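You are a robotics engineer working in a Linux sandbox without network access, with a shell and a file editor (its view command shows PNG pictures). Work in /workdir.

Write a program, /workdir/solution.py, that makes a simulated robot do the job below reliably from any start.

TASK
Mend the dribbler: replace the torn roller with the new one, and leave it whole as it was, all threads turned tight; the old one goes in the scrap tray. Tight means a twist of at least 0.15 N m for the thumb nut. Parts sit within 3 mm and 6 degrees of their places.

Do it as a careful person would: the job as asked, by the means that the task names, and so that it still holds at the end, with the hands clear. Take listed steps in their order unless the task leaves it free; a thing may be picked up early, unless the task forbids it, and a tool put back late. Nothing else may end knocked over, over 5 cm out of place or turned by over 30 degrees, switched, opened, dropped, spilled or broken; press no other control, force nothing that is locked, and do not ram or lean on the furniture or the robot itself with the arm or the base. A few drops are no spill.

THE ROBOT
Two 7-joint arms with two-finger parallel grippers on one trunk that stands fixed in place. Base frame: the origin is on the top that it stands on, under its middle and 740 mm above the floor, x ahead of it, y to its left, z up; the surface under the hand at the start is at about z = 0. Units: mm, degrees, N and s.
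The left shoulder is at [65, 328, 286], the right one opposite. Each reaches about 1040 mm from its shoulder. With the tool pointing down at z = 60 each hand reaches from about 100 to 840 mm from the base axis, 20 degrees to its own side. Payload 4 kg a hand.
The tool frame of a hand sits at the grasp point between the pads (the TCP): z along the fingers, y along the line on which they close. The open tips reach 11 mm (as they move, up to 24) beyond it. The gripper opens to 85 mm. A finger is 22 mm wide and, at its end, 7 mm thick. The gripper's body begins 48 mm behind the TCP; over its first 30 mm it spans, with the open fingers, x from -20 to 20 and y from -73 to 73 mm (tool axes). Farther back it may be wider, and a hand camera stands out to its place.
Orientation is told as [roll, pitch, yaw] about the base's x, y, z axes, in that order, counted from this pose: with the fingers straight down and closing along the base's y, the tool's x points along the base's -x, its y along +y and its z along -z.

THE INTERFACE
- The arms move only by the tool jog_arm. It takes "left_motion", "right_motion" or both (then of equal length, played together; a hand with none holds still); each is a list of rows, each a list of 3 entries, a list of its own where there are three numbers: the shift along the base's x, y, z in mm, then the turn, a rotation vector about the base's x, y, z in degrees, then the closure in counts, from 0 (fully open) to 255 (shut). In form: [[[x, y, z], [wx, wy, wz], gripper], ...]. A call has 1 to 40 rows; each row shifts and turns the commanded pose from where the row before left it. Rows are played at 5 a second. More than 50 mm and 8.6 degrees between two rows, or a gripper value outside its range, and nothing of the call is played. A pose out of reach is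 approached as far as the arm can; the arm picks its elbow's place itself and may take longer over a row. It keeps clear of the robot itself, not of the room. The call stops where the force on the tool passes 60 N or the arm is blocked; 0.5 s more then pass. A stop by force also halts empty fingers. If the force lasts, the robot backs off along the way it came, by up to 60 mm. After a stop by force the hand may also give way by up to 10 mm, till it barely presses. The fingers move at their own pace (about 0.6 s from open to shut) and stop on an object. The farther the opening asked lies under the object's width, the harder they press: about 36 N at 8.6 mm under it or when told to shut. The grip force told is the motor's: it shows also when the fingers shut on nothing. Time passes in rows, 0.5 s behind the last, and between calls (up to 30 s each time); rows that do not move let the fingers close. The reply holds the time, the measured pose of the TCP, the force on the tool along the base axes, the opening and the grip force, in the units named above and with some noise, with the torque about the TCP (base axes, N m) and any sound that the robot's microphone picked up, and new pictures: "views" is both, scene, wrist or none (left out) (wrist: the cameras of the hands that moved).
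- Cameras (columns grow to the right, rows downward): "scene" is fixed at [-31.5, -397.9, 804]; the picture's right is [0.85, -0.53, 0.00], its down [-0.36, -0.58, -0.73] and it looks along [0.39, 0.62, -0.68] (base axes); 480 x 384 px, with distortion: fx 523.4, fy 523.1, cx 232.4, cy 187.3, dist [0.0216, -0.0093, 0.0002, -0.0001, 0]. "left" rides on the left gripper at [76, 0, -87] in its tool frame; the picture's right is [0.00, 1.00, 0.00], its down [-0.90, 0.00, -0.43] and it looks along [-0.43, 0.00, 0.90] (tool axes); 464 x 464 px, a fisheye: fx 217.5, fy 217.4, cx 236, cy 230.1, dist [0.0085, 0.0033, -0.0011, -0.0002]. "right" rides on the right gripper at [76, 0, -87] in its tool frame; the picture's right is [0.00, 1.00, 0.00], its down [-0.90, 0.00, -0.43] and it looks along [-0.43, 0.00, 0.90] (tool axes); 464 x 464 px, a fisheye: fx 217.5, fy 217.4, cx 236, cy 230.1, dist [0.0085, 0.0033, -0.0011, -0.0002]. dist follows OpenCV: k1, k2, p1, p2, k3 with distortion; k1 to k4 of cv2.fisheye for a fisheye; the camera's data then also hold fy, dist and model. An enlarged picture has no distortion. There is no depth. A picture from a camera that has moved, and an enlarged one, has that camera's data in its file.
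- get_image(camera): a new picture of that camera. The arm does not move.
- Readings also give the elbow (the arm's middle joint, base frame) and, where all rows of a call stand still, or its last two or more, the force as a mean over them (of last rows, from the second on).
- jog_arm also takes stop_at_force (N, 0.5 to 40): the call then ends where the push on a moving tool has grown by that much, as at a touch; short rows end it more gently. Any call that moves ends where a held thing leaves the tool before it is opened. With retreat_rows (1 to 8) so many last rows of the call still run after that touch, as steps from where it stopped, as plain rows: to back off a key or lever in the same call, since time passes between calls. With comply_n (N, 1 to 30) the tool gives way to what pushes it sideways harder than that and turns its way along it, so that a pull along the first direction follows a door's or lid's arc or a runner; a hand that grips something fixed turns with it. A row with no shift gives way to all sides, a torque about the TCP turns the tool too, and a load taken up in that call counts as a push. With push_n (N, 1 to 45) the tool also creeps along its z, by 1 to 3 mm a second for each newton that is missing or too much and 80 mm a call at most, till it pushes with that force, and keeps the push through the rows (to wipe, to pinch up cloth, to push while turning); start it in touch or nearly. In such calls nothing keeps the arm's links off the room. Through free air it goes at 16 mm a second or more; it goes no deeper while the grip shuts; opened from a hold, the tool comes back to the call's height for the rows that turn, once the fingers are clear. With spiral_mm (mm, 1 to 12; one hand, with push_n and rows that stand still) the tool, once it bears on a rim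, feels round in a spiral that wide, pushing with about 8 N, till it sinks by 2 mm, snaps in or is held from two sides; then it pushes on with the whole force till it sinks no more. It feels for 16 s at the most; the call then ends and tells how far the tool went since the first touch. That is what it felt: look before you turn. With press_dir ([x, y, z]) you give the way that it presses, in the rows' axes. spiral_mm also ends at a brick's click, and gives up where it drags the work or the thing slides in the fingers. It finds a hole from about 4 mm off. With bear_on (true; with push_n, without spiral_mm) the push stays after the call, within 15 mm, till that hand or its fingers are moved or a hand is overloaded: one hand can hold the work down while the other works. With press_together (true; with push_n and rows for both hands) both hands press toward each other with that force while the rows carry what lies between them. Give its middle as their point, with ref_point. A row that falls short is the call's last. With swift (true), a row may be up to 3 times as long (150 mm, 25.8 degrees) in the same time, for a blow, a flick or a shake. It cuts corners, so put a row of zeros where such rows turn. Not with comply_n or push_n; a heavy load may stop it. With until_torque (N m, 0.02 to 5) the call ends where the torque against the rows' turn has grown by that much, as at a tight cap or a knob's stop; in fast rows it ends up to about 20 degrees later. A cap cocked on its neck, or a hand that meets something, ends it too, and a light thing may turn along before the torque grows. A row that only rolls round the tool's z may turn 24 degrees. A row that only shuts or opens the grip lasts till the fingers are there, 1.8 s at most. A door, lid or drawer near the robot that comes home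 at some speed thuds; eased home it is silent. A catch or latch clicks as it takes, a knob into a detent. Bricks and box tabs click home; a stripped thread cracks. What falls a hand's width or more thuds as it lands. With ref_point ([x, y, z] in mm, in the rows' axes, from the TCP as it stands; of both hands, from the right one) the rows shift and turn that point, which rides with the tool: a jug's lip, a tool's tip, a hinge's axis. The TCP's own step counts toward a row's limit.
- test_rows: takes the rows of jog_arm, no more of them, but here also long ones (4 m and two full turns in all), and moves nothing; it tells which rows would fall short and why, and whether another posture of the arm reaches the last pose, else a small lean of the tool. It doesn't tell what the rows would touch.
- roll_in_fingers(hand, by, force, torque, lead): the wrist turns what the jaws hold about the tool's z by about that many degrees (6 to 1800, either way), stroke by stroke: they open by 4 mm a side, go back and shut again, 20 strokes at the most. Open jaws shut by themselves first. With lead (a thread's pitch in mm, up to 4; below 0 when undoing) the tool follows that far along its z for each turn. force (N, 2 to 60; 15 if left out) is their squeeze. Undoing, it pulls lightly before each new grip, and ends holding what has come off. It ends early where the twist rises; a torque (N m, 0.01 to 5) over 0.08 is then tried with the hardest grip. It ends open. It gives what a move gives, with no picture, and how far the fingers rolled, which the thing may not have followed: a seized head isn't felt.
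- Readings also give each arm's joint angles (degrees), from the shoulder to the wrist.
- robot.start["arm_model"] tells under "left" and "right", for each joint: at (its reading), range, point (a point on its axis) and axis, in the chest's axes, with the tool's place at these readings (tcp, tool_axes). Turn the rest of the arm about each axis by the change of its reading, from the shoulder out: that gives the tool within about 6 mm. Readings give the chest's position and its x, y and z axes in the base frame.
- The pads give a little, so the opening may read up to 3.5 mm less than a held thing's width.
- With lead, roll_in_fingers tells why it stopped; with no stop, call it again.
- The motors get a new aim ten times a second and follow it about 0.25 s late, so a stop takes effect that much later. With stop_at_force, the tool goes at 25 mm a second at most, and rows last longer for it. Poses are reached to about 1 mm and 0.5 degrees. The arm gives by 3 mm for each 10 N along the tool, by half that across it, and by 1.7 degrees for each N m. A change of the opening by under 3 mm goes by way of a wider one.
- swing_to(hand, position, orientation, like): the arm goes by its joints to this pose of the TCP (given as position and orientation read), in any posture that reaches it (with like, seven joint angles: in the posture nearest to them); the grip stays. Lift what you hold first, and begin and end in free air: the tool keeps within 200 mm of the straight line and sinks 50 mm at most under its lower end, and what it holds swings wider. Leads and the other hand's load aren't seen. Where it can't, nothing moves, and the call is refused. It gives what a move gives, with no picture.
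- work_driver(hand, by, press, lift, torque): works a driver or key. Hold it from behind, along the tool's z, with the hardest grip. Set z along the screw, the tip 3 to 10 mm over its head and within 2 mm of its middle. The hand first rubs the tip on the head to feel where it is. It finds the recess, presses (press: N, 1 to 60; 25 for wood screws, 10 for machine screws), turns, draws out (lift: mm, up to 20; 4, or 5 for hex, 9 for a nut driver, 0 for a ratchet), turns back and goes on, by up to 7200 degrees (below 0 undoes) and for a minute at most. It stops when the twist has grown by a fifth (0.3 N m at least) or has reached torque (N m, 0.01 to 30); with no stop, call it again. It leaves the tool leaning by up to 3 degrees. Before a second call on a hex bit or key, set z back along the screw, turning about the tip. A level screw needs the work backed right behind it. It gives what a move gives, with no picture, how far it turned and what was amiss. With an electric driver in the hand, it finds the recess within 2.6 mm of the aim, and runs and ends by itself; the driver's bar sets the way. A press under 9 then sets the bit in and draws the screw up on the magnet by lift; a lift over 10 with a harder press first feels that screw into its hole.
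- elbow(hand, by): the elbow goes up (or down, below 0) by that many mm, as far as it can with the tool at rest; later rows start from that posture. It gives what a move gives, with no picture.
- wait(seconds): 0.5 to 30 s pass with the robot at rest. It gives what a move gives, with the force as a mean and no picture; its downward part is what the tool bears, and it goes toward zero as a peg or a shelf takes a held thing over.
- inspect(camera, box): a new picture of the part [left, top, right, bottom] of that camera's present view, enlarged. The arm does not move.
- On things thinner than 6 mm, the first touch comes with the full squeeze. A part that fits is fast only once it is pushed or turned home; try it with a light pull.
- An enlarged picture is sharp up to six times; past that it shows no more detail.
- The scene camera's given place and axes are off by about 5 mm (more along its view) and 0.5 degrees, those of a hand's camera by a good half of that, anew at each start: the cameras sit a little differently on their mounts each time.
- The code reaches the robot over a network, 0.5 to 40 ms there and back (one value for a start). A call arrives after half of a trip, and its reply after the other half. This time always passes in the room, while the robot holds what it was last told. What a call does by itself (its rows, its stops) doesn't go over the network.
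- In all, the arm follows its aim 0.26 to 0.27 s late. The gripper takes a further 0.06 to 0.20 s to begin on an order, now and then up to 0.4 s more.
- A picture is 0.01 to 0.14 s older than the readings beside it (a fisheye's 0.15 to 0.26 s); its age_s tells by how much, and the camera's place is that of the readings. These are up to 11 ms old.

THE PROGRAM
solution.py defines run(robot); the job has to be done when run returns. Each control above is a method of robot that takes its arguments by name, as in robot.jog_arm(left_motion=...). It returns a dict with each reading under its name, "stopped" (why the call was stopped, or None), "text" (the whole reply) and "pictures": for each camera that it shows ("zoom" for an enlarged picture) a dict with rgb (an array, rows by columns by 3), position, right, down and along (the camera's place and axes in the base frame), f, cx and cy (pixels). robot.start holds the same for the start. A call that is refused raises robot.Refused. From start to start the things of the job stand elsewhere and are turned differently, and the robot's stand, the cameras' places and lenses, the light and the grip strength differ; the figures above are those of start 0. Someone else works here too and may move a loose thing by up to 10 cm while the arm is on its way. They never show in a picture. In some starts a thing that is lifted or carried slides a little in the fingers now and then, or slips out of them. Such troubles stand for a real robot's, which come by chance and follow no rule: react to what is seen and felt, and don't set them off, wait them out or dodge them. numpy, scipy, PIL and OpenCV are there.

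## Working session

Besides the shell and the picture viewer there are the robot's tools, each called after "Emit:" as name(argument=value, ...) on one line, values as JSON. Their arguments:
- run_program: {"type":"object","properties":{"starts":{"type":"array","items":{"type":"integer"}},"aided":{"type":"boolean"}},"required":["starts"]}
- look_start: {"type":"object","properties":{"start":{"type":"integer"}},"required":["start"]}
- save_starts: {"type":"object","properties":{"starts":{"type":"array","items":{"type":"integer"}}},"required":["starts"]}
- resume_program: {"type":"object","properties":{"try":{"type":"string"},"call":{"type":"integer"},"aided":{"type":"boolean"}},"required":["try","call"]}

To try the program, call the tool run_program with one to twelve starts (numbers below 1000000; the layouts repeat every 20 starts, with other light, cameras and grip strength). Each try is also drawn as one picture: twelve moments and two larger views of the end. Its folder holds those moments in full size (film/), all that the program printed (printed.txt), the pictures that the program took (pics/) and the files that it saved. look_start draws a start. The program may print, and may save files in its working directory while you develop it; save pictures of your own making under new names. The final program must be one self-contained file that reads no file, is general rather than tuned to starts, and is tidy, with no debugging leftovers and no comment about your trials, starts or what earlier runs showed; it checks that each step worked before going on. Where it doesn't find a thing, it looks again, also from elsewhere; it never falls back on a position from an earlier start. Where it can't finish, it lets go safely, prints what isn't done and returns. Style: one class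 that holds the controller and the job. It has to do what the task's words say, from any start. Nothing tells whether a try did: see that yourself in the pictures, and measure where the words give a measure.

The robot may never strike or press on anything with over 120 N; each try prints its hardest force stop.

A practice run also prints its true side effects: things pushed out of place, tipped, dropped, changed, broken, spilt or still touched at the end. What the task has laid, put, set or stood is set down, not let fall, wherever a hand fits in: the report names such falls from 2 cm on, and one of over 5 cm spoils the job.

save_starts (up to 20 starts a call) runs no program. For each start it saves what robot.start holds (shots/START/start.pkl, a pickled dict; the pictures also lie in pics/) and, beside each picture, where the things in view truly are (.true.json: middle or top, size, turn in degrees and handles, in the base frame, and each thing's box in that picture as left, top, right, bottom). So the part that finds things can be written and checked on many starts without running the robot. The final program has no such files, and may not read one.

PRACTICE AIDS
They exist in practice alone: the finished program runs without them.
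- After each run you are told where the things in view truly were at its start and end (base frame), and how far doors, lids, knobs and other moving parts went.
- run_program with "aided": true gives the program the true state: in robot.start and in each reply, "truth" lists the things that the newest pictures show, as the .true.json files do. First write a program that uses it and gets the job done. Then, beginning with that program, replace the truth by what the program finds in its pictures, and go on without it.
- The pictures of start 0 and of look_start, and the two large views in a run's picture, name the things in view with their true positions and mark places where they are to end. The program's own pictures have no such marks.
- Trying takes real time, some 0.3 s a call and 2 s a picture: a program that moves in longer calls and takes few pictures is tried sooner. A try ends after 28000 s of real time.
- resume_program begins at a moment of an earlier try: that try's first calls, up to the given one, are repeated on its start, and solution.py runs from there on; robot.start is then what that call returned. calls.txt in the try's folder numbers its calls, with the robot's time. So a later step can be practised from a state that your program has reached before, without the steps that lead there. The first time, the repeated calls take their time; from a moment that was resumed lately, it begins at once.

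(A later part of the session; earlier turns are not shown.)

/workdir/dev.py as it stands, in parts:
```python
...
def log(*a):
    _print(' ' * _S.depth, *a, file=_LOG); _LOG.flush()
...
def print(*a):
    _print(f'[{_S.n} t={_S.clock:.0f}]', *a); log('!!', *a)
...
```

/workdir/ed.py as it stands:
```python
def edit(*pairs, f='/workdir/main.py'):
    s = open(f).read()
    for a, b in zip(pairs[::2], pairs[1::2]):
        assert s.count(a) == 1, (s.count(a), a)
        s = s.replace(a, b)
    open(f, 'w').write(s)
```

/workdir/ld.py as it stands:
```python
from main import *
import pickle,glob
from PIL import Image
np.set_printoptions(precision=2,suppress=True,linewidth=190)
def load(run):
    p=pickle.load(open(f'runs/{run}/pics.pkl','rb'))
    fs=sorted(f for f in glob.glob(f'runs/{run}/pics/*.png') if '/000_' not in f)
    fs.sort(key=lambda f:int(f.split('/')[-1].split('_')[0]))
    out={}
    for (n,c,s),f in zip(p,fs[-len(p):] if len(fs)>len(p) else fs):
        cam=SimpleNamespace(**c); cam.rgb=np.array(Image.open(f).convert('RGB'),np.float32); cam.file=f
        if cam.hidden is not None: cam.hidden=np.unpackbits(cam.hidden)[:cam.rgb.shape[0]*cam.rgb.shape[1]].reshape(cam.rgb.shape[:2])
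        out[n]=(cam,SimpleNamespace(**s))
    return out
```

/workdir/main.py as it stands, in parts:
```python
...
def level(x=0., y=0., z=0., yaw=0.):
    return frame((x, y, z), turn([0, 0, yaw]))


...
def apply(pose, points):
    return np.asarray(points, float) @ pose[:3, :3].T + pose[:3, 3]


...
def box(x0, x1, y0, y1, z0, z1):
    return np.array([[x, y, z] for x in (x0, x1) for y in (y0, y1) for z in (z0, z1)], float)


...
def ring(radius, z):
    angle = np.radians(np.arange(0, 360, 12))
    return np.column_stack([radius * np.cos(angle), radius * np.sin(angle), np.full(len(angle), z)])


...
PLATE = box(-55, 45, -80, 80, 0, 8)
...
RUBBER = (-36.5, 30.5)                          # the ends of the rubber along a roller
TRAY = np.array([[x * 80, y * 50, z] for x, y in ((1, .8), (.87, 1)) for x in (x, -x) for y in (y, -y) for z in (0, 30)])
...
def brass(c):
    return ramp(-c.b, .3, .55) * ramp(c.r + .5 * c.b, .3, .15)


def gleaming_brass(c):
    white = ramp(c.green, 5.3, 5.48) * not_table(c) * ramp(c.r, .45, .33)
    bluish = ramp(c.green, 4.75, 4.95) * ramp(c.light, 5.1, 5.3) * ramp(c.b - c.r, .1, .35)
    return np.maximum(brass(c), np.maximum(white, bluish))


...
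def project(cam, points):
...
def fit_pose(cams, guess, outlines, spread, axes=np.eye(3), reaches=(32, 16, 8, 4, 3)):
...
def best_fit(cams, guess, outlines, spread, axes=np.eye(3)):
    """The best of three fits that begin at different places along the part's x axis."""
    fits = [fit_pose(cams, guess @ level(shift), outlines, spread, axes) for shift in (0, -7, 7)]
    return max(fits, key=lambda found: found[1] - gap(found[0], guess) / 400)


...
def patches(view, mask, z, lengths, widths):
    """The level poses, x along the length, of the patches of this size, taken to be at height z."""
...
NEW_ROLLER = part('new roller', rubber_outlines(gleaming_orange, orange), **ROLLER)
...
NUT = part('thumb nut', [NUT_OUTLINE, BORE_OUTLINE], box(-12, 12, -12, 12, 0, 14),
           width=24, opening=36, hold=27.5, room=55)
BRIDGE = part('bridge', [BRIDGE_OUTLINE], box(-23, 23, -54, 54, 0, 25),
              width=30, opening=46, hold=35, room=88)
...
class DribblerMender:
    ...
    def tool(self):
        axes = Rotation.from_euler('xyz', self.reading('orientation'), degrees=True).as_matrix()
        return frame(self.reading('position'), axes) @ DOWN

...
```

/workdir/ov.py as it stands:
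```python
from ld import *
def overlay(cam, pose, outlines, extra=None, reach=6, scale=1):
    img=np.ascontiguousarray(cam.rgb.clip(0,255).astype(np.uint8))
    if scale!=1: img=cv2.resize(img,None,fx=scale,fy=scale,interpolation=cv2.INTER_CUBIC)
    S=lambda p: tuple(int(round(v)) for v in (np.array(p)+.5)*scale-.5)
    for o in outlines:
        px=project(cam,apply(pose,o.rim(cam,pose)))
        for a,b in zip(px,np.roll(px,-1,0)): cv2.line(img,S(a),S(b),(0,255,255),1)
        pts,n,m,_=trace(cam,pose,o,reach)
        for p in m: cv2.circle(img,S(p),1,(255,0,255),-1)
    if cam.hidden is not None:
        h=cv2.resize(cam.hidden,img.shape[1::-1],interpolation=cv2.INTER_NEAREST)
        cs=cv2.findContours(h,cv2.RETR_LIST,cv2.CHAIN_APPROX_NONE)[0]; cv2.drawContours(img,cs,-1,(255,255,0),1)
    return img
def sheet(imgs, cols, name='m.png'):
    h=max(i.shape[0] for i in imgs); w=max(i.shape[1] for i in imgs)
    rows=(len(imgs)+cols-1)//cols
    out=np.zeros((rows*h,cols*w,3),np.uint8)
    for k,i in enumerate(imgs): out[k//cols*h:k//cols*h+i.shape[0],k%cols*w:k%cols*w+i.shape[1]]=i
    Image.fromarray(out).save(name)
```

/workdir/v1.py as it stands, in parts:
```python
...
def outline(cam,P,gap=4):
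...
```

View /workdir/m.png

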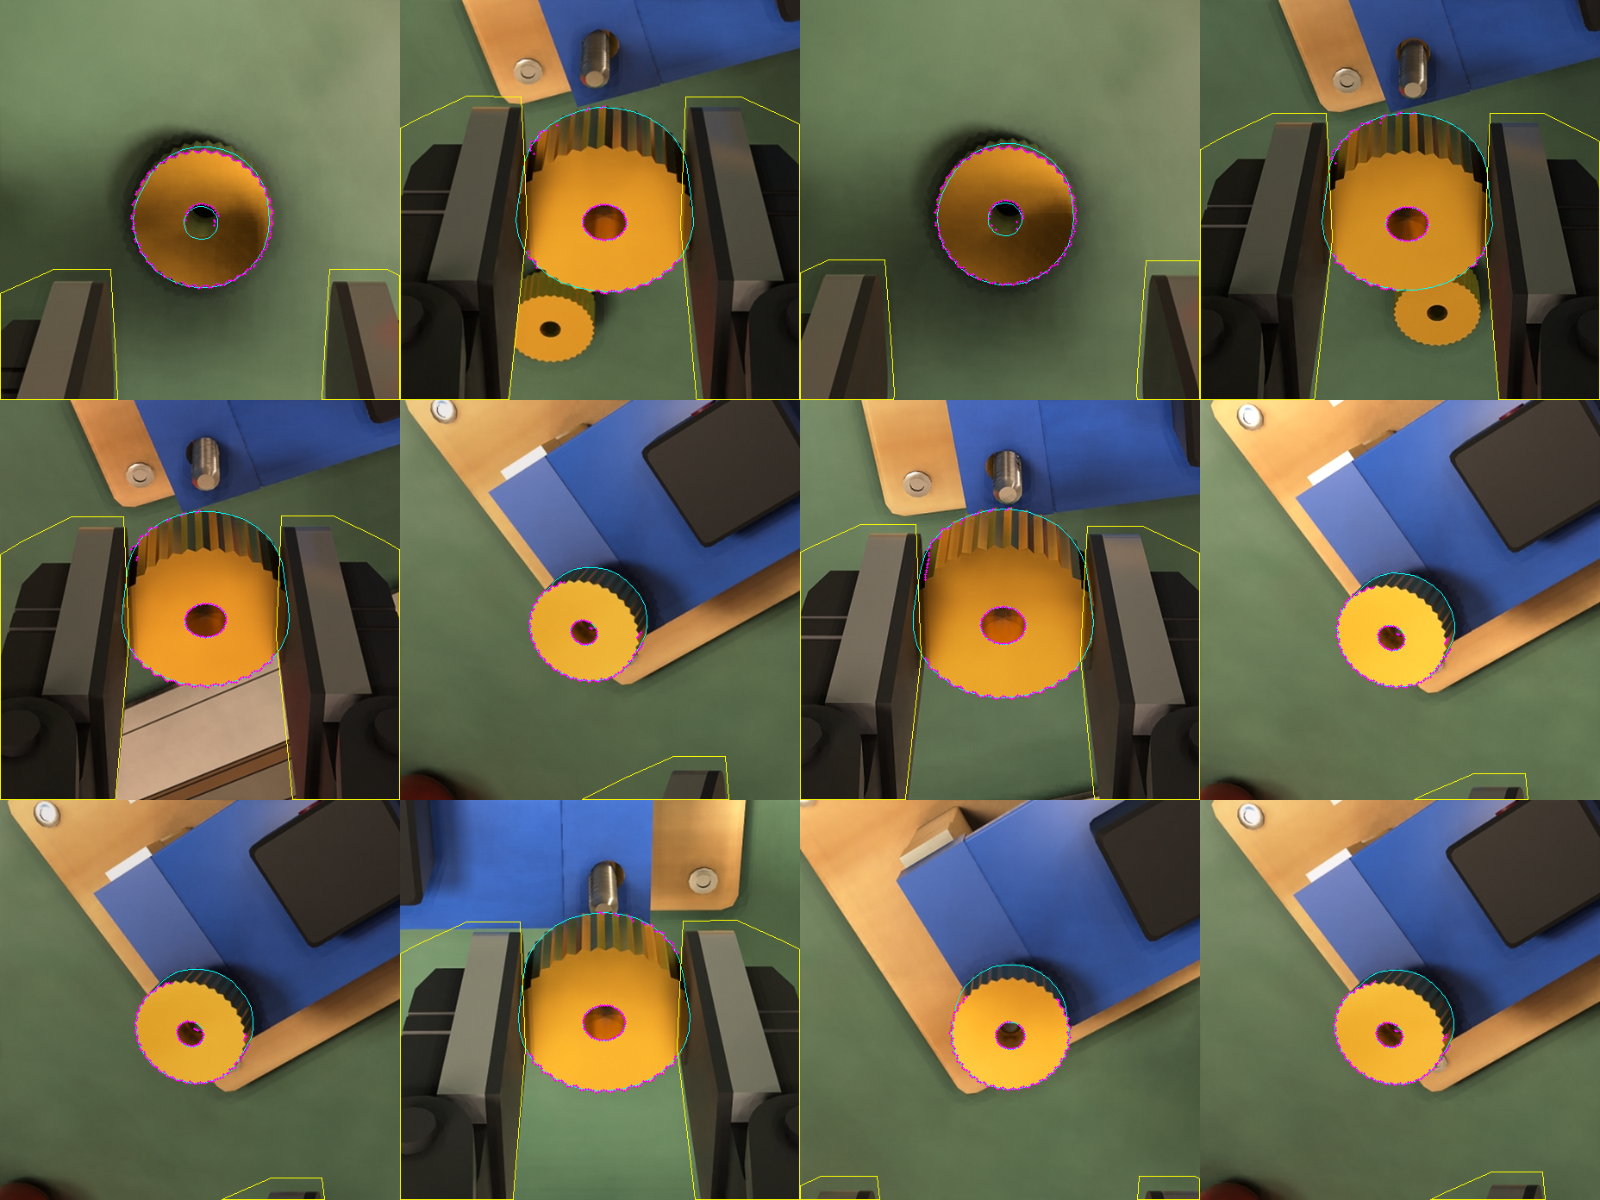

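```bash
cd /workdir && python3 - <<'E'
from ed import edit
edit(
"""    return [SimpleNamespace(rim=rubber_rim, colour=sides, keep=lambda p: (p[:, 0] > RUBBER[0]) & (p[:, 0] < RUBBER[1])),
            SimpleNamespace(rim=rubber_rim, colour=ends, keep=lambda p: p[:, 0] >= RUBBER[1]),
            SimpleNamespace(rim=rubber_rim, colour=ends, keep=lambda p: p[:, 0] <= RUBBER[0])]
""", """    return [outline(rubber_rim, sides, lambda p, _: (p[:, 0] > RUBBER[0]) & (p[:, 0] < RUBBER[1])),
            outline(rubber_rim, ends, lambda p, _: p[:, 0] >= RUBBER[1]),
            outline(rubber_rim, ends, lambda p, _: p[:, 0] <= RUBBER[0])]
""",
"""def convex_outline(corners, colour, keep=None):
    def rim(cam, pose):
        px = project(cam, apply(pose, corners)).astype(np.float32)
        return corners[cv2.convexHull(px, returnPoints=False).ravel()]
    return SimpleNamespace(rim=rim, colour=colour, keep=keep)
""", '''def outline(rim, colour, keep=lambda points, pose: True):
    """rim(camera, pose) gives a thing's border, inside which it has this colour; keep picks the parts to trust."""
    return SimpleNamespace(rim=rim, colour=colour, keep=keep)


def convex_rim(corners):
    def rim(cam, pose):
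        px = project(cam, apply(pose, corners)).astype(np.float32)
        return corners[cv2.convexHull(px, returnPoints=False).ravel()]
    return rim
''',
"def rubber_outlines(sides, ends):", '''def clear_on_nut(points, pose):
    """Of a nut that lies flat only the upper face, since its side mirrors what is round it."""
    z, upright = points[:, 2], pose[2, 2]
    return (z - 9) * np.sign(upright) > 4.9 if abs(upright) > .7 else abs(z - 2) > 1.9


def rubber_outlines(sides, ends):''',
"""PLATE_OUTLINE = convex_outline(PLATE, warm)
BRIDGE_OUTLINE = convex_outline(box(-22.9, 22.9, -53.9, 53.9, 6, 9), blue,
                                keep=lambda p: (p[:, 2] > 8.9) | (abs(p[:, 1]) < 32))
TRAY_OUTLINE = convex_outline(TRAY, red)
NUT_OUTLINE = convex_outline(np.vstack([ring(6.9, 0), ring(11.6, 4), ring(11.6, 14)]), gleaming_brass,
                             keep=lambda p: abs(p[:, 2] - 2) > 1.9)
BORE_OUTLINE = SimpleNamespace(rim=bore_rim, colour=dark, keep=None)
""", """PLATE_OUTLINE = outline(convex_rim(PLATE), warm)
BRIDGE_OUTLINE = outline(convex_rim(box(-22.9, 22.9, -53.9, 53.9, 6, 9)), blue,
                         lambda p, _: (p[:, 2] > 8.9) | (abs(p[:, 1]) < 32))
TRAY_OUTLINE = outline(convex_rim(TRAY), red)
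NUT_OUTLINE = outline(convex_rim(np.vstack([ring(6.9, 0), ring(11.6, 4), ring(11.6, 14)])), gleaming_brass, clear_on_nut)
BORE_OUTLINE = outline(bore_rim, dark)
""",
"def trace(cam, pose, outline, reach):", "def trace(cam, pose, shape, reach):",
"    rim = outline.rim(cam, pose)", "    rim = shape.rim(cam, pose)",
"score = outline.colour(", "score = shape.colour(",
"(outline.keep(points) if outline.keep else True)", "shape.keep(points, pose)",
"[(cam, pose, outline) for cam in cams for outline in outlines]", "[(cam, pose, shape) for cam in cams for shape in outlines]",
"""    masks = (~view.bare, ndimage.binary_closing(brass(c) > .5))
    return [p @ level(z=-9) for mask in masks for p in patches(view, mask, 9, (19, 38), (11, 33))]
""", """    masks = (~view.bare, ndimage.binary_closing(brass(c) > .5), ndimage.binary_closing(gleaming_brass(c) > .5))
    return [p @ level(z=-9) for mask in masks for p in patches(view, mask, 9, (19, 42), (11, 38))]
""")
E
cat > t22.py <<'E'
from ov import *
import os
M=[]
for run in sorted(os.listdir('runs')):
    if run<'013' or not os.path.exists(f'runs/{run}/pics.pkl'): continue
    D=load(run); last=''
    for l in open(f'runs/{run}/log.txt'):
        t=l.strip()
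        if t.startswith('> '): last=t
        if t.startswith('#') and 'inspect' in t and 'measure_load' in last:
            n=int(t[1:].split()[0]); M.append((run,n,*D[n])); last=''
for item,key,off in ((NUT,'nut',7),(BRIDGE,'bridge',12.5),(NEW_ROLLER,'new',0)):
  print(item.name)
  for spread in ([.01,.01,.01,.01,.01,.01],[5,.4,1.5,.1,3,.4],[3,.4,3,.1,3,.4],[1,.4,3,.1,3,.4],[.3,.2,3,.1,2,.4],[.1,.2,3,.1,1,.4],[.1,.1,3,.1,.3,.4]):
    E=[];Q=[]
    for run,n,c,s in M:
        if s.load!=item.name: continue
        p,q=best_fit([c],s.tool@s.held,item.outlines,spread,s.tool[:3,:3]) if spread[0]>2 else fit_pose([c],s.tool@s.held,item.outlines,spread,s.tool[:3,:3])
        m=apply(p,[0,0,off]); t=min((np.array(t['centre']) for t in s.truth if key in t['name']),key=lambda t:norm(t-m))
        E.append((m-t)@s.tool[:3,:3]); Q.append(q)
    E=np.array(E); print('  ',spread,len(E),'mean',E.mean(0),'std',E.std(0),'max',abs(E).max(0),'qmin',round(min(Q),2))
E
python3 t22.py
```

```text
thumb nut
   [0.01, 0.01, 0.01, 0.01, 0.01, 0.01] 36 mean [-0.08 -0.05 -0.35] std [0.65 0.28 0.89] max [2.07 0.63 2.05] qmin 0.05
   [5, 0.4, 1.5, 0.1, 3, 0.4] 36 mean [-0.25  0.05  0.06] std [0.52 0.28 0.52] max [1.57 0.7  1.03] qmin 0.69
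   [3, 0.4, 3, 0.1, 3, 0.4] 36 mean [-0.32  0.05  0.14] std [0.55 0.29 0.51] max [1.64 0.71 1.28] qmin 0.68
   [1, 0.4, 3, 0.1, 3, 0.4] 36 mean [-0.28  0.05  0.09] std [0.6  0.29 0.62] max [2.57 0.75 2.48] qmin 0.67
   [0.3, 0.2, 3, 0.1, 2, 0.4] 36 mean [-0.11  0.04 -0.1 ] std [0.76 0.29 0.85] max [3.53 0.76 3.73] qmin 0.68
   [0.1, 0.2, 3, 0.1, 1, 0.4] 36 mean [-0.06  0.04 -0.14] std [0.76 0.28 0.85] max [3.4  0.72 3.53] qmin 0.68
   [0.1, 0.1, 3, 0.1, 0.3, 0.4] 36 mean [-0.03  0.04 -0.14] std [0.62 0.27 0.75] max [2.05 0.59 2.61] qmin 0.34
bridge
   [0.01, 0.01, 0.01, 0.01, 0.01, 0.01] 18 mean [ 0.05  0.01 -1.52] std [0.38 0.27 1.43] max [0.75 0.49 6.01] qmin 0.0
   [5, 0.4, 1.5, 0.1, 3, 0.4] 18 mean [ 0.6   0.13 -0.89] std [0.34 0.33 0.31] max [1.16 1.03 1.68] qmin 0.74
   [3, 0.4, 3, 0.1, 3, 0.4] 18 mean [ 0.59  0.13 -0.88] std [0.34 0.33 0.32] max [1.16 1.03 1.69] qmin 0.74
   [1, 0.4, 3, 0.1, 3, 0.4] 18 mean [ 0.59  0.14 -0.88] std [0.34 0.33 0.31] max [1.16 1.03 1.69] qmin 0.73
   [0.3, 0.2, 3, 0.1, 2, 0.4] 18 mean [ 0.57  0.12 -0.91] std [0.33 0.32 0.32] max [1.11 0.99 1.74] qmin 0.73
   [0.1, 0.2, 3, 0.1, 1, 0.4] 18 mean [ 0.49  0.12 -0.88] std [0.33 0.31 0.33] max [0.99 0.98 1.71] qmin 0.73
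   [0.1, 0.1, 3, 0.1, 0.3, 0.4] 18 mean [ 0.36  0.07 -0.59] std [0.35 0.27 0.45] max [0.86 0.78 1.38] qmin 0.63
new roller
   [0.01, 0.01, 0.01, 0.01, 0.01, 0.01] 19 mean [ 0.13  0.11 -0.19] std [1.1  0.29 1.16] max [3.41 0.6  3.32] qmin 0.45
   [5, 0.4, 1.5, 0.1, 3, 0.4] 19 mean [-0.21  0.17  0.46] std [0.53 0.33 0.38] max [0.99 1.   1.33] qmin 0.74
   [3, 0.4, 3, 0.1, 3, 0.4] 19 mean [-0.24  0.17  0.51] std [0.53 0.33 0.4 ] max [1.1  1.01 1.28] qmin 0.77
   [1, 0.4, 3, 0.1, 3, 0.4] 19 mean [-0.2   0.17  0.45] std [0.5  0.33 0.34] max [0.9  1.   1.16] qmin 0.75
   [0.3, 0.2, 3, 0.1, 2, 0.4] 19 mean [-0.1   0.16  0.29] std [0.51 0.32 0.58] max [0.98 0.97 1.45] qmin 0.76
   [0.1, 0.2, 3, 0.1, 1, 0.4] 19 mean [ 0.05  0.15 -0.03] std [1.04 0.33 1.08] max [3.36 0.97 2.1 ] qmin 0.64
   [0.1, 0.1, 3, 0.1, 0.3, 0.4] 19 mean [0.08 0.15 0.2 ] std [1.06 0.31 0.77] max [3.38 0.85 1.72] qmin 0.61
```

```bash
cd /workdir && ls -la && cat build.sh && wc -l main.py dev.py && sed -n 1,420p main.py
```

```text
total 338248
drwxr-xr-x  6 agent agent      4096 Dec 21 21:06 .
drwxr-xr-x 22 root  root       4096 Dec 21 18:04 ..
-rw-r--r--  1 agent agent      3425 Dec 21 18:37 base.py
-rwxr-xr-x  1 agent agent        46 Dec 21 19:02 build.sh
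-rw-r--r--  1 agent agent      4351 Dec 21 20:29 dev.py
-rw-r--r--  1 agent agent       763 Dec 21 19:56 e1.py
-rw-r--r--  1 agent agent     26781 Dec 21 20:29 e2.py
-rw-r--r--  1 agent agent      8439 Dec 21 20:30 e3.py
-rw-r--r--  1 agent agent      6295 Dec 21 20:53 e4.py
-rw-r--r--  1 agent agent      3996 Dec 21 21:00 e5.py
-rw-r--r--  1 agent agent       211 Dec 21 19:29 ed.py
-rw-r--r--  1 agent agent       708 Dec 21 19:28 ld.py
-rw-r--r--  1 agent agent   1947458 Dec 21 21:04 m.png
-rw-r--r--  1 agent agent     63910 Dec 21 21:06 main.py
-rw-r--r--  1 agent agent     48683 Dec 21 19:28 main_v1.py
-rw-r--r--  1 agent agent     53581 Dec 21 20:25 main_v2.py
-rw-r--r--  1 agent agent      1157 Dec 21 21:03 mk1.py
-rw-r--r--  1 agent agent       672 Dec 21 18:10 mont.py
-rw-r--r--  1 agent agent       562 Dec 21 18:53 mounts.pkl
-rw-r--r--  1 agent agent      1129 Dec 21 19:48 ov.py
drwxr-xr-x  2 agent agent      4096 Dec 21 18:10 pics
drwxr-xr-x 51 agent agent      4096 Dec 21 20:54 runs
-rw-r--r--  1 agent agent 343922537 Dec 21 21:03 set1.pkl
drwxr-xr-x 22 agent agent      4096 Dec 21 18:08 shots
-rw-r--r--  1 agent agent     68288 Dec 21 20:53 solution.py
-rw-r--r--  1 agent agent       733 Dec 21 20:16 st1.py
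drwxr-xr-x  3 agent agent      4096 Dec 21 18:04 start0
-rw-r--r--  1 agent agent       359 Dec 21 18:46 t1.py
-rw-r--r--  1 agent agent       723 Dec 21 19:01 t10.py
-rw-r--r--  1 agent agent      1259 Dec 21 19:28 t11.py
-rw-r--r--  1 agent agent       456 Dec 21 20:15 t12.py
-rw-r--r--  1 agent agent       486 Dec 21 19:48 t13.py
-rw-r--r--  1 agent agent      1155 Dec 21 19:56 t14.py
-rw-r--r--  1 agent agent      1278 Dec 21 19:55 t15.py
-rw-r--r--  1 agent agent       729 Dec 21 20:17 t16.py
-rw-r--r--  1 agent agent       545 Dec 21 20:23 t17.py
-rw-r--r--  1 agent agent       218 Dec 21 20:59 t18.py
-rw-r--r--  1 agent agent       881 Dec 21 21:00 t19.py
-rw-r--r--  1 agent agent      1097 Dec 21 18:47 t2.py
-rw-r--r--  1 agent agent       871 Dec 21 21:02 t20.py
-rw-r--r--  1 agent agent       748 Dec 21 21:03 t21.py
-rw-r--r--  1 agent agent      1195 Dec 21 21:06 t22.py
-rw-r--r--  1 agent agent      1169 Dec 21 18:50 t3.py
-rw-r--r--  1 agent agent       948 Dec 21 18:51 t4.py
-rw-r--r--  1 agent agent      1052 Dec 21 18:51 t5.py
-rw-r--r--  1 agent agent      1518 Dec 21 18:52 t6.py
-rw-r--r--  1 agent agent      1847 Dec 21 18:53 t7.py
-rw-r--r--  1 agent agent      1479 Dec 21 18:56 t8.py
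-rw-r--r--  1 agent agent      2157 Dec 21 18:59 t9.py
-rw-r--r--  1 agent agent       629 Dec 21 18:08 tr.py
-rw-r--r--  1 agent agent       639 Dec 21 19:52 tw1.py
-rw-r--r--  1 agent agent      1193 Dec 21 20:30 tw2.py
-rw-r--r--  1 agent agent      1473 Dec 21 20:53 tw3.py
-rw-r--r--  1 agent agent      4879 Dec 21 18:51 v1.py
-rw-r--r--  1 agent agent      2519 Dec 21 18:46 vis0.py
#!/bin/sh
cat main.py dev.py $1 > solution.py
 1366 main.py
   80 dev.py
 1446 total
"""Mend the dribbler: swap the torn roller for the new one and close it up again.

One hand does the work and finds everything with its own camera. Lengths are in mm, angles in
degrees, and poses are 4 x 4 matrices in the base frame.
"""
from types import SimpleNamespace

import cv2
import numpy as np
from numpy.linalg import inv, norm
from scipy import ndimage
from scipy.spatial.transform import Rotation


# ---------------------------------------------------------------- geometry

def turn(vector):
    return Rotation.from_rotvec(vector, degrees=True).as_matrix()


def turn_vector(axes):
    return Rotation.from_matrix(axes).as_rotvec(degrees=True)


def frame(place=(0, 0, 0), axes=np.eye(3)):
    pose = np.eye(4)
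    pose[:3, :3], pose[:3, 3] = axes, place
    return pose


def level(x=0., y=0., z=0., yaw=0.):
    return frame((x, y, z), turn([0, 0, yaw]))


def pitched(angle):
    return frame(axes=turn([0, angle, 0]))


def apply(pose, points):
    return np.asarray(points, float) @ pose[:3, :3].T + pose[:3, 3]


def heading(pose):
    """Direction of the pose's x axis about the vertical."""
    return np.degrees(np.arctan2(pose[1, 0], pose[0, 0]))


def wrap(angle):
    return (angle + 180) % 360 - 180


def gap(a, b):
    """Level distance between two poses."""
    return norm(a[:2, 3] - b[:2, 3])


def nudged(pose, change, axes=np.eye(3)):
    """The pose shifted by change[:3] and turned in place by change[3:], both along the axes."""
    return frame(pose[:3, 3] + axes @ change[:3], turn(axes @ change[3:]) @ pose[:3, :3])


def unrolled(pose, up):
    """The pose turned about its own x axis till its z axis is as near to up as it gets."""
    side = np.cross(up, pose[:3, 0])
    side /= norm(side)
    return frame(pose[:3, 3], np.column_stack([pose[:3, 0], side, np.cross(pose[:3, 0], side)]))


def box(x0, x1, y0, y1, z0, z1):
    return np.array([[x, y, z] for x in (x0, x1) for y in (y0, y1) for z in (z0, z1)], float)


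def solid(corners):
    """Points all through a box."""
    spans = [np.linspace(low, high, int((high - low) / 6) + 2) for low, high in zip(corners.min(0), corners.max(0))]
    return np.stack(np.meshgrid(*spans), -1).reshape(-1, 3)


def ring(radius, z):
    angle = np.radians(np.arange(0, 360, 12))
    return np.column_stack([radius * np.cos(angle), radius * np.sin(angle), np.full(len(angle), z)])


# ---------------------------------------------------------------- the hand and the dribbler

DOWN = frame(axes=np.diag([-1., 1., -1.]))      # the tool with its fingers straight down
UP = np.array([0., 0., 1.])
STILL = [0., 0., 0.]
SHUT, WIDE = 0., 85.
UPPER_ARM, FOREARM, WRIST = 421., 314., 309.    # the last from the wrist's middle to the TCP
TIP = 23.3                                      # how far the fingertips reach beyond the TCP
NUT_OPENING = 31.                               # round a nut on its stud; any wider meets the bridge's block
LEANS = (-25., 60.)                             # how far the hand can pitch near the table; camera up is positive
SWING = 120.                                    # a stroke at a nut takes the wrist this far either way


def finger_points(opening, side, back):
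    """Points in one finger and its links, in the tool frame, up to `back` behind the TCP."""
    behind = np.arange(-TIP, back, 3.2)
    knots = [-TIP, -17.2, -17, 25, 48, 75]
    half = np.interp(behind, knots, [11, 11, 11, 14, 20, 38])
    thick = np.interp(behind, knots, [7.5, 7.5, 13.5, 32, 50, 54])
    return np.array([[x * w, side * (opening / 2 + y * t), -z]
                     for z, w, t in zip(behind, half, thick)
                     for x in np.linspace(-1, 1, 7) for y in np.linspace(0, 1, 5)])


def hand_points(opening):
    camera_body = [[x, y, -68] for x in range(20, 101, 8) for y in range(-24, 25, 8)]
    wrist = [ring(80, -back) for back in (130, 190, 250, 310)]
    return np.vstack([finger_points(opening, 1, 75), finger_points(opening, -1, 75), camera_body, *wrist])


# The dribbler's frame lies on the table under the bridge's middle, with x towards the studs.
PLATE = box(-55, 45, -80, 80, 0, 8)
CHEEKS = [box(-25, 24, 40, 52, 0, 46), box(-25, 24, -52, -40, 0, 46)]
STUDS = [box(9, 15, 43, 49, 0, 68), box(9, 15, -49, -43, 0, 68)]
DRIVE = [box(-5, 11, -28, 13, 0, 32), box(-9, 15, -38, -24, 0, 36)]
BODY = [PLATE, *CHEEKS, *STUDS, *DRIVE]
COVER = [box(-23, 23, -54, 54, 0, 55), box(-13, 10, -15, 15, 0, 71),       # the bridge in its place
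         ring(12, 69) + [12, -46, 0], ring(12, 69) + [12, 46, 0]]           # and the nuts on it
ROLLER_SEAT = level(-11, 0, 40, -90)            # a roller's x axis points to its gear
BRIDGE_SEAT = level(z=46)
NUT_SEATS = [level(12, -46, 55), level(12, 46, 55)]
THREAD_RISE = 5.                                # a nut's height over its seat where the thread begins
STROKE_RISE = .8 * SWING / 180                  # from the thread's pitch
TIGHT = 0.23                                    # N m, with a margin over the 0.15 asked for
RUBBER = (-36.5, 30.5)                          # the ends of the rubber along a roller
TRAY = np.array([[x * 80, y * 50, z] for x, y in ((1, .8), (.87, 1)) for x in (x, -x) for y in (y, -y) for z in (0, 30)])
LEAFLET_SLOPE, LEAFLET_DEPTH = 265 / 193, 200.


# ---------------------------------------------------------------- colours

def chroma(rgb, tint=(0., 0.)):
    """Red and blue against green, as logarithms counted from the table's tint, and lightness."""
    logs = np.log(np.asarray(rgb, np.float32) + 8)
    return SimpleNamespace(r=logs[..., 0] - logs[..., 1] - tint[0],
                           b=logs[..., 2] - logs[..., 1] - tint[1], light=logs.max(-1), green=logs[..., 1])


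def table_tint(picture):
    c = chroma(picture['rgb'][60:250, 100:360])
    table = (c.r < -.04) & (c.b < -.12) & (c.light > 4)
    return np.median(c.r[table]), np.median(c.b[table])


def ramp(value, low, high):
    return np.clip((value - low) / (high - low), 0, 1)


def not_table(c):
    return ramp(np.hypot(c.r, c.b), .04, .24)


def warm(c):
    return ramp(c.r, .05, .32)


def wooden(c):
    return (c.r > .2) & (c.r < .65) & (c.b > -.4) & (c.b < 0)


def pale(c):
    return (abs(c.r - .23) < .15) & (abs(c.b - .2) < .2)


def blue(c):
    return ramp(c.b - c.r, 0, .6)


def red(c):
    return ramp(c.r, .6, 1) * ramp(c.b, -.4, -.15)


def orange(c):
    return ramp(c.r, .38, .72) * ramp(-c.b, .15, .45) * ramp(c.r + .5 * c.b, .05, .3) * ramp(c.light, 3.9, 4.6)


def gleaming_orange(c):
    return orange(c) + .55 * warm(c) * ramp(c.light, 3.9, 4.6)


def brass(c):
    return ramp(-c.b, .3, .55) * ramp(c.r + .5 * c.b, .3, .15)


def gleaming_brass(c):
    white = ramp(c.green, 5.3, 5.48) * not_table(c) * ramp(c.r, .45, .33)
    bluish = ramp(c.green, 4.75, 4.95) * ramp(c.light, 5.1, 5.3) * ramp(c.b - c.r, .1, .35)
    return np.maximum(brass(c), np.maximum(white, bluish))


def grey(c):
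    return ramp(np.hypot(c.r - .23, c.b - .22), .27, .1)


def dark(c):
    return -(c.light + c.b) / .5


# ---------------------------------------------------------------- pictures

def camera(picture, pose, tint):
    return SimpleNamespace(
        rgb=picture['rgb'].astype(np.float32), pose=pose, tint=tint, hidden=None,
        f=np.array([picture['f'], picture.get('fy', picture['f'])]),
        centre=np.array([picture['cx'], picture['cy']]),
        dist=picture['dist'] if picture.get('model') == 'fisheye' else None)


def given_pose(picture):
    axes = np.column_stack([picture[name] for name in ('right', 'down', 'along')])
    return frame(picture['position'], Rotation.from_matrix(axes).as_matrix())


def project(cam, points):
    q = (np.asarray(points, float) - cam.pose[:3, 3]) @ cam.pose[:3, :3]
    if cam.dist is None:
        return q[..., :2] / np.maximum(q[..., 2:], 1) * cam.f + cam.centre
    radius = np.hypot(q[..., 0], q[..., 1]) + 1e-9
    angle = np.arctan2(radius, q[..., 2])
    bent = angle * np.polyval([*cam.dist[::-1], 1], angle ** 2)
    return q[..., :2] * (bent / radius)[..., None] * cam.f + cam.centre


def sample(image, px):
    px = np.asarray(px, np.float32)
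    return cv2.remap(image, px[..., 0], px[..., 1], cv2.INTER_LINEAR)


def colours(cam, points):
    """The chroma that the picture shows at a list of points."""
    return chroma(sample(cam.rgb, project(cam, points)[None])[0], cam.tint)


def visible(cam, px):
    return sample(cam.hidden, px) + (sample(np.ones_like(cam.hidden), px) == 0) == 0


def fill_hull(mask, px):
    cv2.fillConvexPoly(mask, cv2.convexHull(np.round(px).astype(np.int32)), 1)
    return mask


# ---------------------------------------------------------------- fitting outlines

def outline(rim, colour, keep=lambda points, pose: True):
    """rim(camera, pose) gives a thing's border, inside which it has this colour; keep picks the parts to trust."""
    return SimpleNamespace(rim=rim, colour=colour, keep=keep)


def convex_rim(corners):
    def rim(cam, pose):
        px = project(cam, apply(pose, corners)).astype(np.float32)
        return corners[cv2.convexHull(px, returnPoints=False).ravel()]
    return rim


def rubber_rim(cam, pose):
    """The border of a roller's rubber as the camera sees it; the gear hides one end face."""
    eye = apply(inv(pose), cam.pose[:3, 3])
    half = np.arccos(9 / np.hypot(eye[1], eye[2]))
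    plain_end = 2 * np.pi - half if eye[0] < RUBBER[0] else -half
    angle = np.arctan2(eye[2], eye[1]) + np.r_[np.linspace(-half, half, 16), np.linspace(half, plain_end, 16)]
    return np.column_stack([np.repeat(RUBBER[::-1], 16), 9 * np.cos(angle), 9 * np.sin(angle)])


def bore_rim(cam, pose):
    """The mouth of a nut's bore that faces the camera."""
    return ring(2.9, 14 if apply(inv(pose), cam.pose[:3, 3])[2] > 7 else 0)


def clear_on_nut(points, pose):
    """Of a nut that lies flat only the upper face, since its side mirrors what is round it."""
    z, upright = points[:, 2], pose[2, 2]
    return (z - 9) * np.sign(upright) > 4.9 if abs(upright) > .7 else abs(z - 2) > 1.9


def rubber_outlines(sides, ends):
    """The two sides of a roller's rubber, its end at the gear and its plain end, by their colours."""
    return [outline(rubber_rim, sides, lambda p, _: (p[:, 0] > RUBBER[0]) & (p[:, 0] < RUBBER[1])),
            outline(rubber_rim, ends, lambda p, _: p[:, 0] >= RUBBER[1]),
            outline(rubber_rim, ends, lambda p, _: p[:, 0] <= RUBBER[0])]


PLATE_OUTLINE = outline(convex_rim(PLATE), warm)
BRIDGE_OUTLINE = outline(convex_rim(box(-22.9, 22.9, -53.9, 53.9, 6, 9)), blue,
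                         lambda p, _: (p[:, 2] > 8.9) | (abs(p[:, 1]) < 32))
TRAY_OUTLINE = outline(convex_rim(TRAY), red)
NUT_OUTLINE = outline(convex_rim(np.vstack([ring(6.9, 0), ring(11.6, 4), ring(11.6, 14)])), gleaming_brass, clear_on_nut)
BORE_OUTLINE = outline(bore_rim, dark)


def trace(cam, pose, shape, reach):
    """Seeks the outline's edge within `reach` pixels of where the pose puts it.

    Gives the points of the outline that were matched, their normals and matches in the picture,
    and how many points were in view.
    """
    rim = shape.rim(cam, pose)
    px = project(cam, apply(pose, rim))
    side = np.roll(px, -1, 0) - px
    length = norm(side, axis=1)
    ends = np.cumsum(length)
    along = np.arange(1.5, ends[-1], 3)
    k = np.searchsorted(ends, along)
    points = rim[k] + (np.roll(rim, -1, 0) - rim)[k] * (1 - (ends[k] - along) / length[k])[:, None]
    outward = np.sign(np.sum(px[:, 0] * side[:, 1] - px[:, 1] * side[:, 0]))
    normals = outward * side[k, ::-1] * [1, -1] / length[k, None]
    px = project(cam, apply(pose, points))

    offsets = np.arange(-reach - 3, reach + 3.1, .5)
    rays = px[:, None] + normals[:, None] * offsets[:, None]
    rgb = sample(cam.rgb, rays)
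    score = shape.colour(chroma(rgb, cam.tint))
    fall = score[:, 4:-6] - score[:, 6:-4] + .5 * (score[:, :-10] - score[:, 10:])
    best = np.argmax(fall[:, 1:-1] - .1 * abs(offsets[6:-6]) / reach, 1) + 6
    window = np.arange(len(px))[:, None], best[:, None] + np.arange(-6, 7)
    rgb, score = rgb[window], score[window]
    inner, outer = rgb[:, :2].mean(1), rgb[:, -2:].mean(1)
    contrast = np.maximum(np.sum((inner - outer) ** 2, 1), 1)
    share = np.einsum('nkc,nc->nk', rgb[:, 2:-2] - outer[:, None], inner - outer) / contrast[:, None]
    matches = px + normals * (offsets[best] - 2.25 + .5 * np.clip(share, 0, 1).sum(1))[:, None]

    shown = visible(cam, px[None])[0] & shape.keep(points, pose)
    good = shown & visible(cam, rays[window]).all(1) & (score[:, :2].mean(1) - score[:, -2:].mean(1) > .45)
    return points[good], normals[good], matches[good], shown.sum()


def fit(scene, spread, reaches=(24, 12, 6, 3)):
    """Finds the numbers x that lay scene(x), a list of (camera, pose, outline), on the pictures.

    spread tells how far each number may be from zero. Also gives the share of the edges that fit.
    """
    x, stiffness = np.zeros(len(spread)), 1 / np.square(spread)
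    for reach in reaches:
        traced = [trace(*item, reach) for item in scene(x)]

        def misses(trial):
            return np.concatenate([np.sum((project(cam, apply(pose, points)) - matches) * normals, 1)
                                   for (cam, pose, _), (points, normals, matches, _) in zip(scene(trial), traced)])

        for scale in (reach, reach / 2, reach / 4, reach / 4):
            miss = misses(x)
            slope = np.column_stack([(misses(x + step) - miss) * 100 for step in np.eye(len(x)) / 100])
            weighted = slope.T / (1 + (miss / scale) ** 2)
            x = x - np.linalg.solve(weighted @ slope + np.diag(stiffness), weighted @ miss + stiffness * x)
    return x, np.sum(abs(misses(x)) < 2) / max(sum(item[3] for item in traced), 20)


def fit_pose(cams, guess, outlines, spread, axes=np.eye(3), reaches=(32, 16, 8, 4, 3)):
    def scene(change):
        pose = nudged(guess, change, axes)
        return [(cam, pose, shape) for cam in cams for shape in outlines]

    change, quality = fit(scene, spread, reaches)
    return nudged(guess, change, axes), quality


def best_fit(cams, guess, outlines, spread, axes=np.eye(3)):
    """The best of three fits that begin at different places along the part's x axis."""
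    fits = [fit_pose(cams, guess @ level(shift), outlines, spread, axes) for shift in (0, -7, 7)]
    return max(fits, key=lambda found: found[1] - gap(found[0], guess) / 400)


def gear_ahead(cam, roller):
    """How much more brass there is at the end of the rubber to which the x axis points than at the other."""
    eye = apply(inv(roller), cam.pose[:3, 3])
    angle = np.arctan2(eye[2], eye[1]) + np.linspace(-1, 1, 15)
    band = np.array([[s, 8.5 * np.cos(a), 8.5 * np.sin(a)] for s in range(-6, 15) for a in angle])
    ahead = colours(cam, apply(roller, band + [RUBBER[1], 0, 0]))
    behind = colours(cam, apply(roller, band * [-1, 1, 1] + [RUBBER[0], 0, 0]))
    return brass(ahead).mean() - brass(behind).mean()


def holes_ahead(cam, bridge, x):
    """Whether the blue is broken, by holes or nuts, on the side to which the x axis points."""
    spots = np.vstack([ring(r, 9) + [x, y, 0] for r in (.7, 1.8) for y in (-46, 46)])
    ahead, behind = (colours(cam, apply(bridge, spots * [side, 1, 1])) for side in (1, -1))
    return np.mean(blue(ahead) * np.exp(ahead.light)) < np.mean(blue(behind) * np.exp(behind.light))


# ---------------------------------------------------------------- the table from above

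CELL = 2.
GRID = np.stack(np.meshgrid(np.arange(0, 820, CELL), np.arange(-850, 850, CELL), [0.], indexing='ij'), -1)[:, :, 0]


def cells(points):
    index = np.round((points[..., :2] - GRID[0, 0, :2]) / CELL).astype(int)
    return tuple(np.clip(index[..., k], 0, GRID.shape[k] - 1) for k in (0, 1))


def away(pose):
    """Each cell's level distance from the pose."""
    return norm(GRID[..., :2] - pose[:2, 3], axis=-1)


def peak(score):
    return GRID[np.unravel_index(score.argmax(), score.shape)]


def footprint(points):
    return fill_hull(np.zeros(GRID.shape[:2], np.uint8), np.column_stack(cells(points)[::-1])) > 0


def shadow(view, points):
    """The cells that a convex thing covers in a view from above, with a small rim."""
    dropped = view.eye + (points - view.eye) * (view.eye[2] / (view.eye[2] - points[:, 2:]))
    return ndimage.binary_dilation(footprint(dropped), iterations=2)


def from_above(cam, laden=False):
    """Lays a fisheye picture on the table, and tells what stands on the table from what does not."""
    px = project(cam, GRID)
    off = px - cam.centre
    seen = (off[..., 1] < 20) & (norm(off, axis=-1) < 238) & (abs(off) < 224).all(-1)
    if laden:
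        seen &= (off[..., 1] < -75) | (abs(off[..., 0]) > 115)
```

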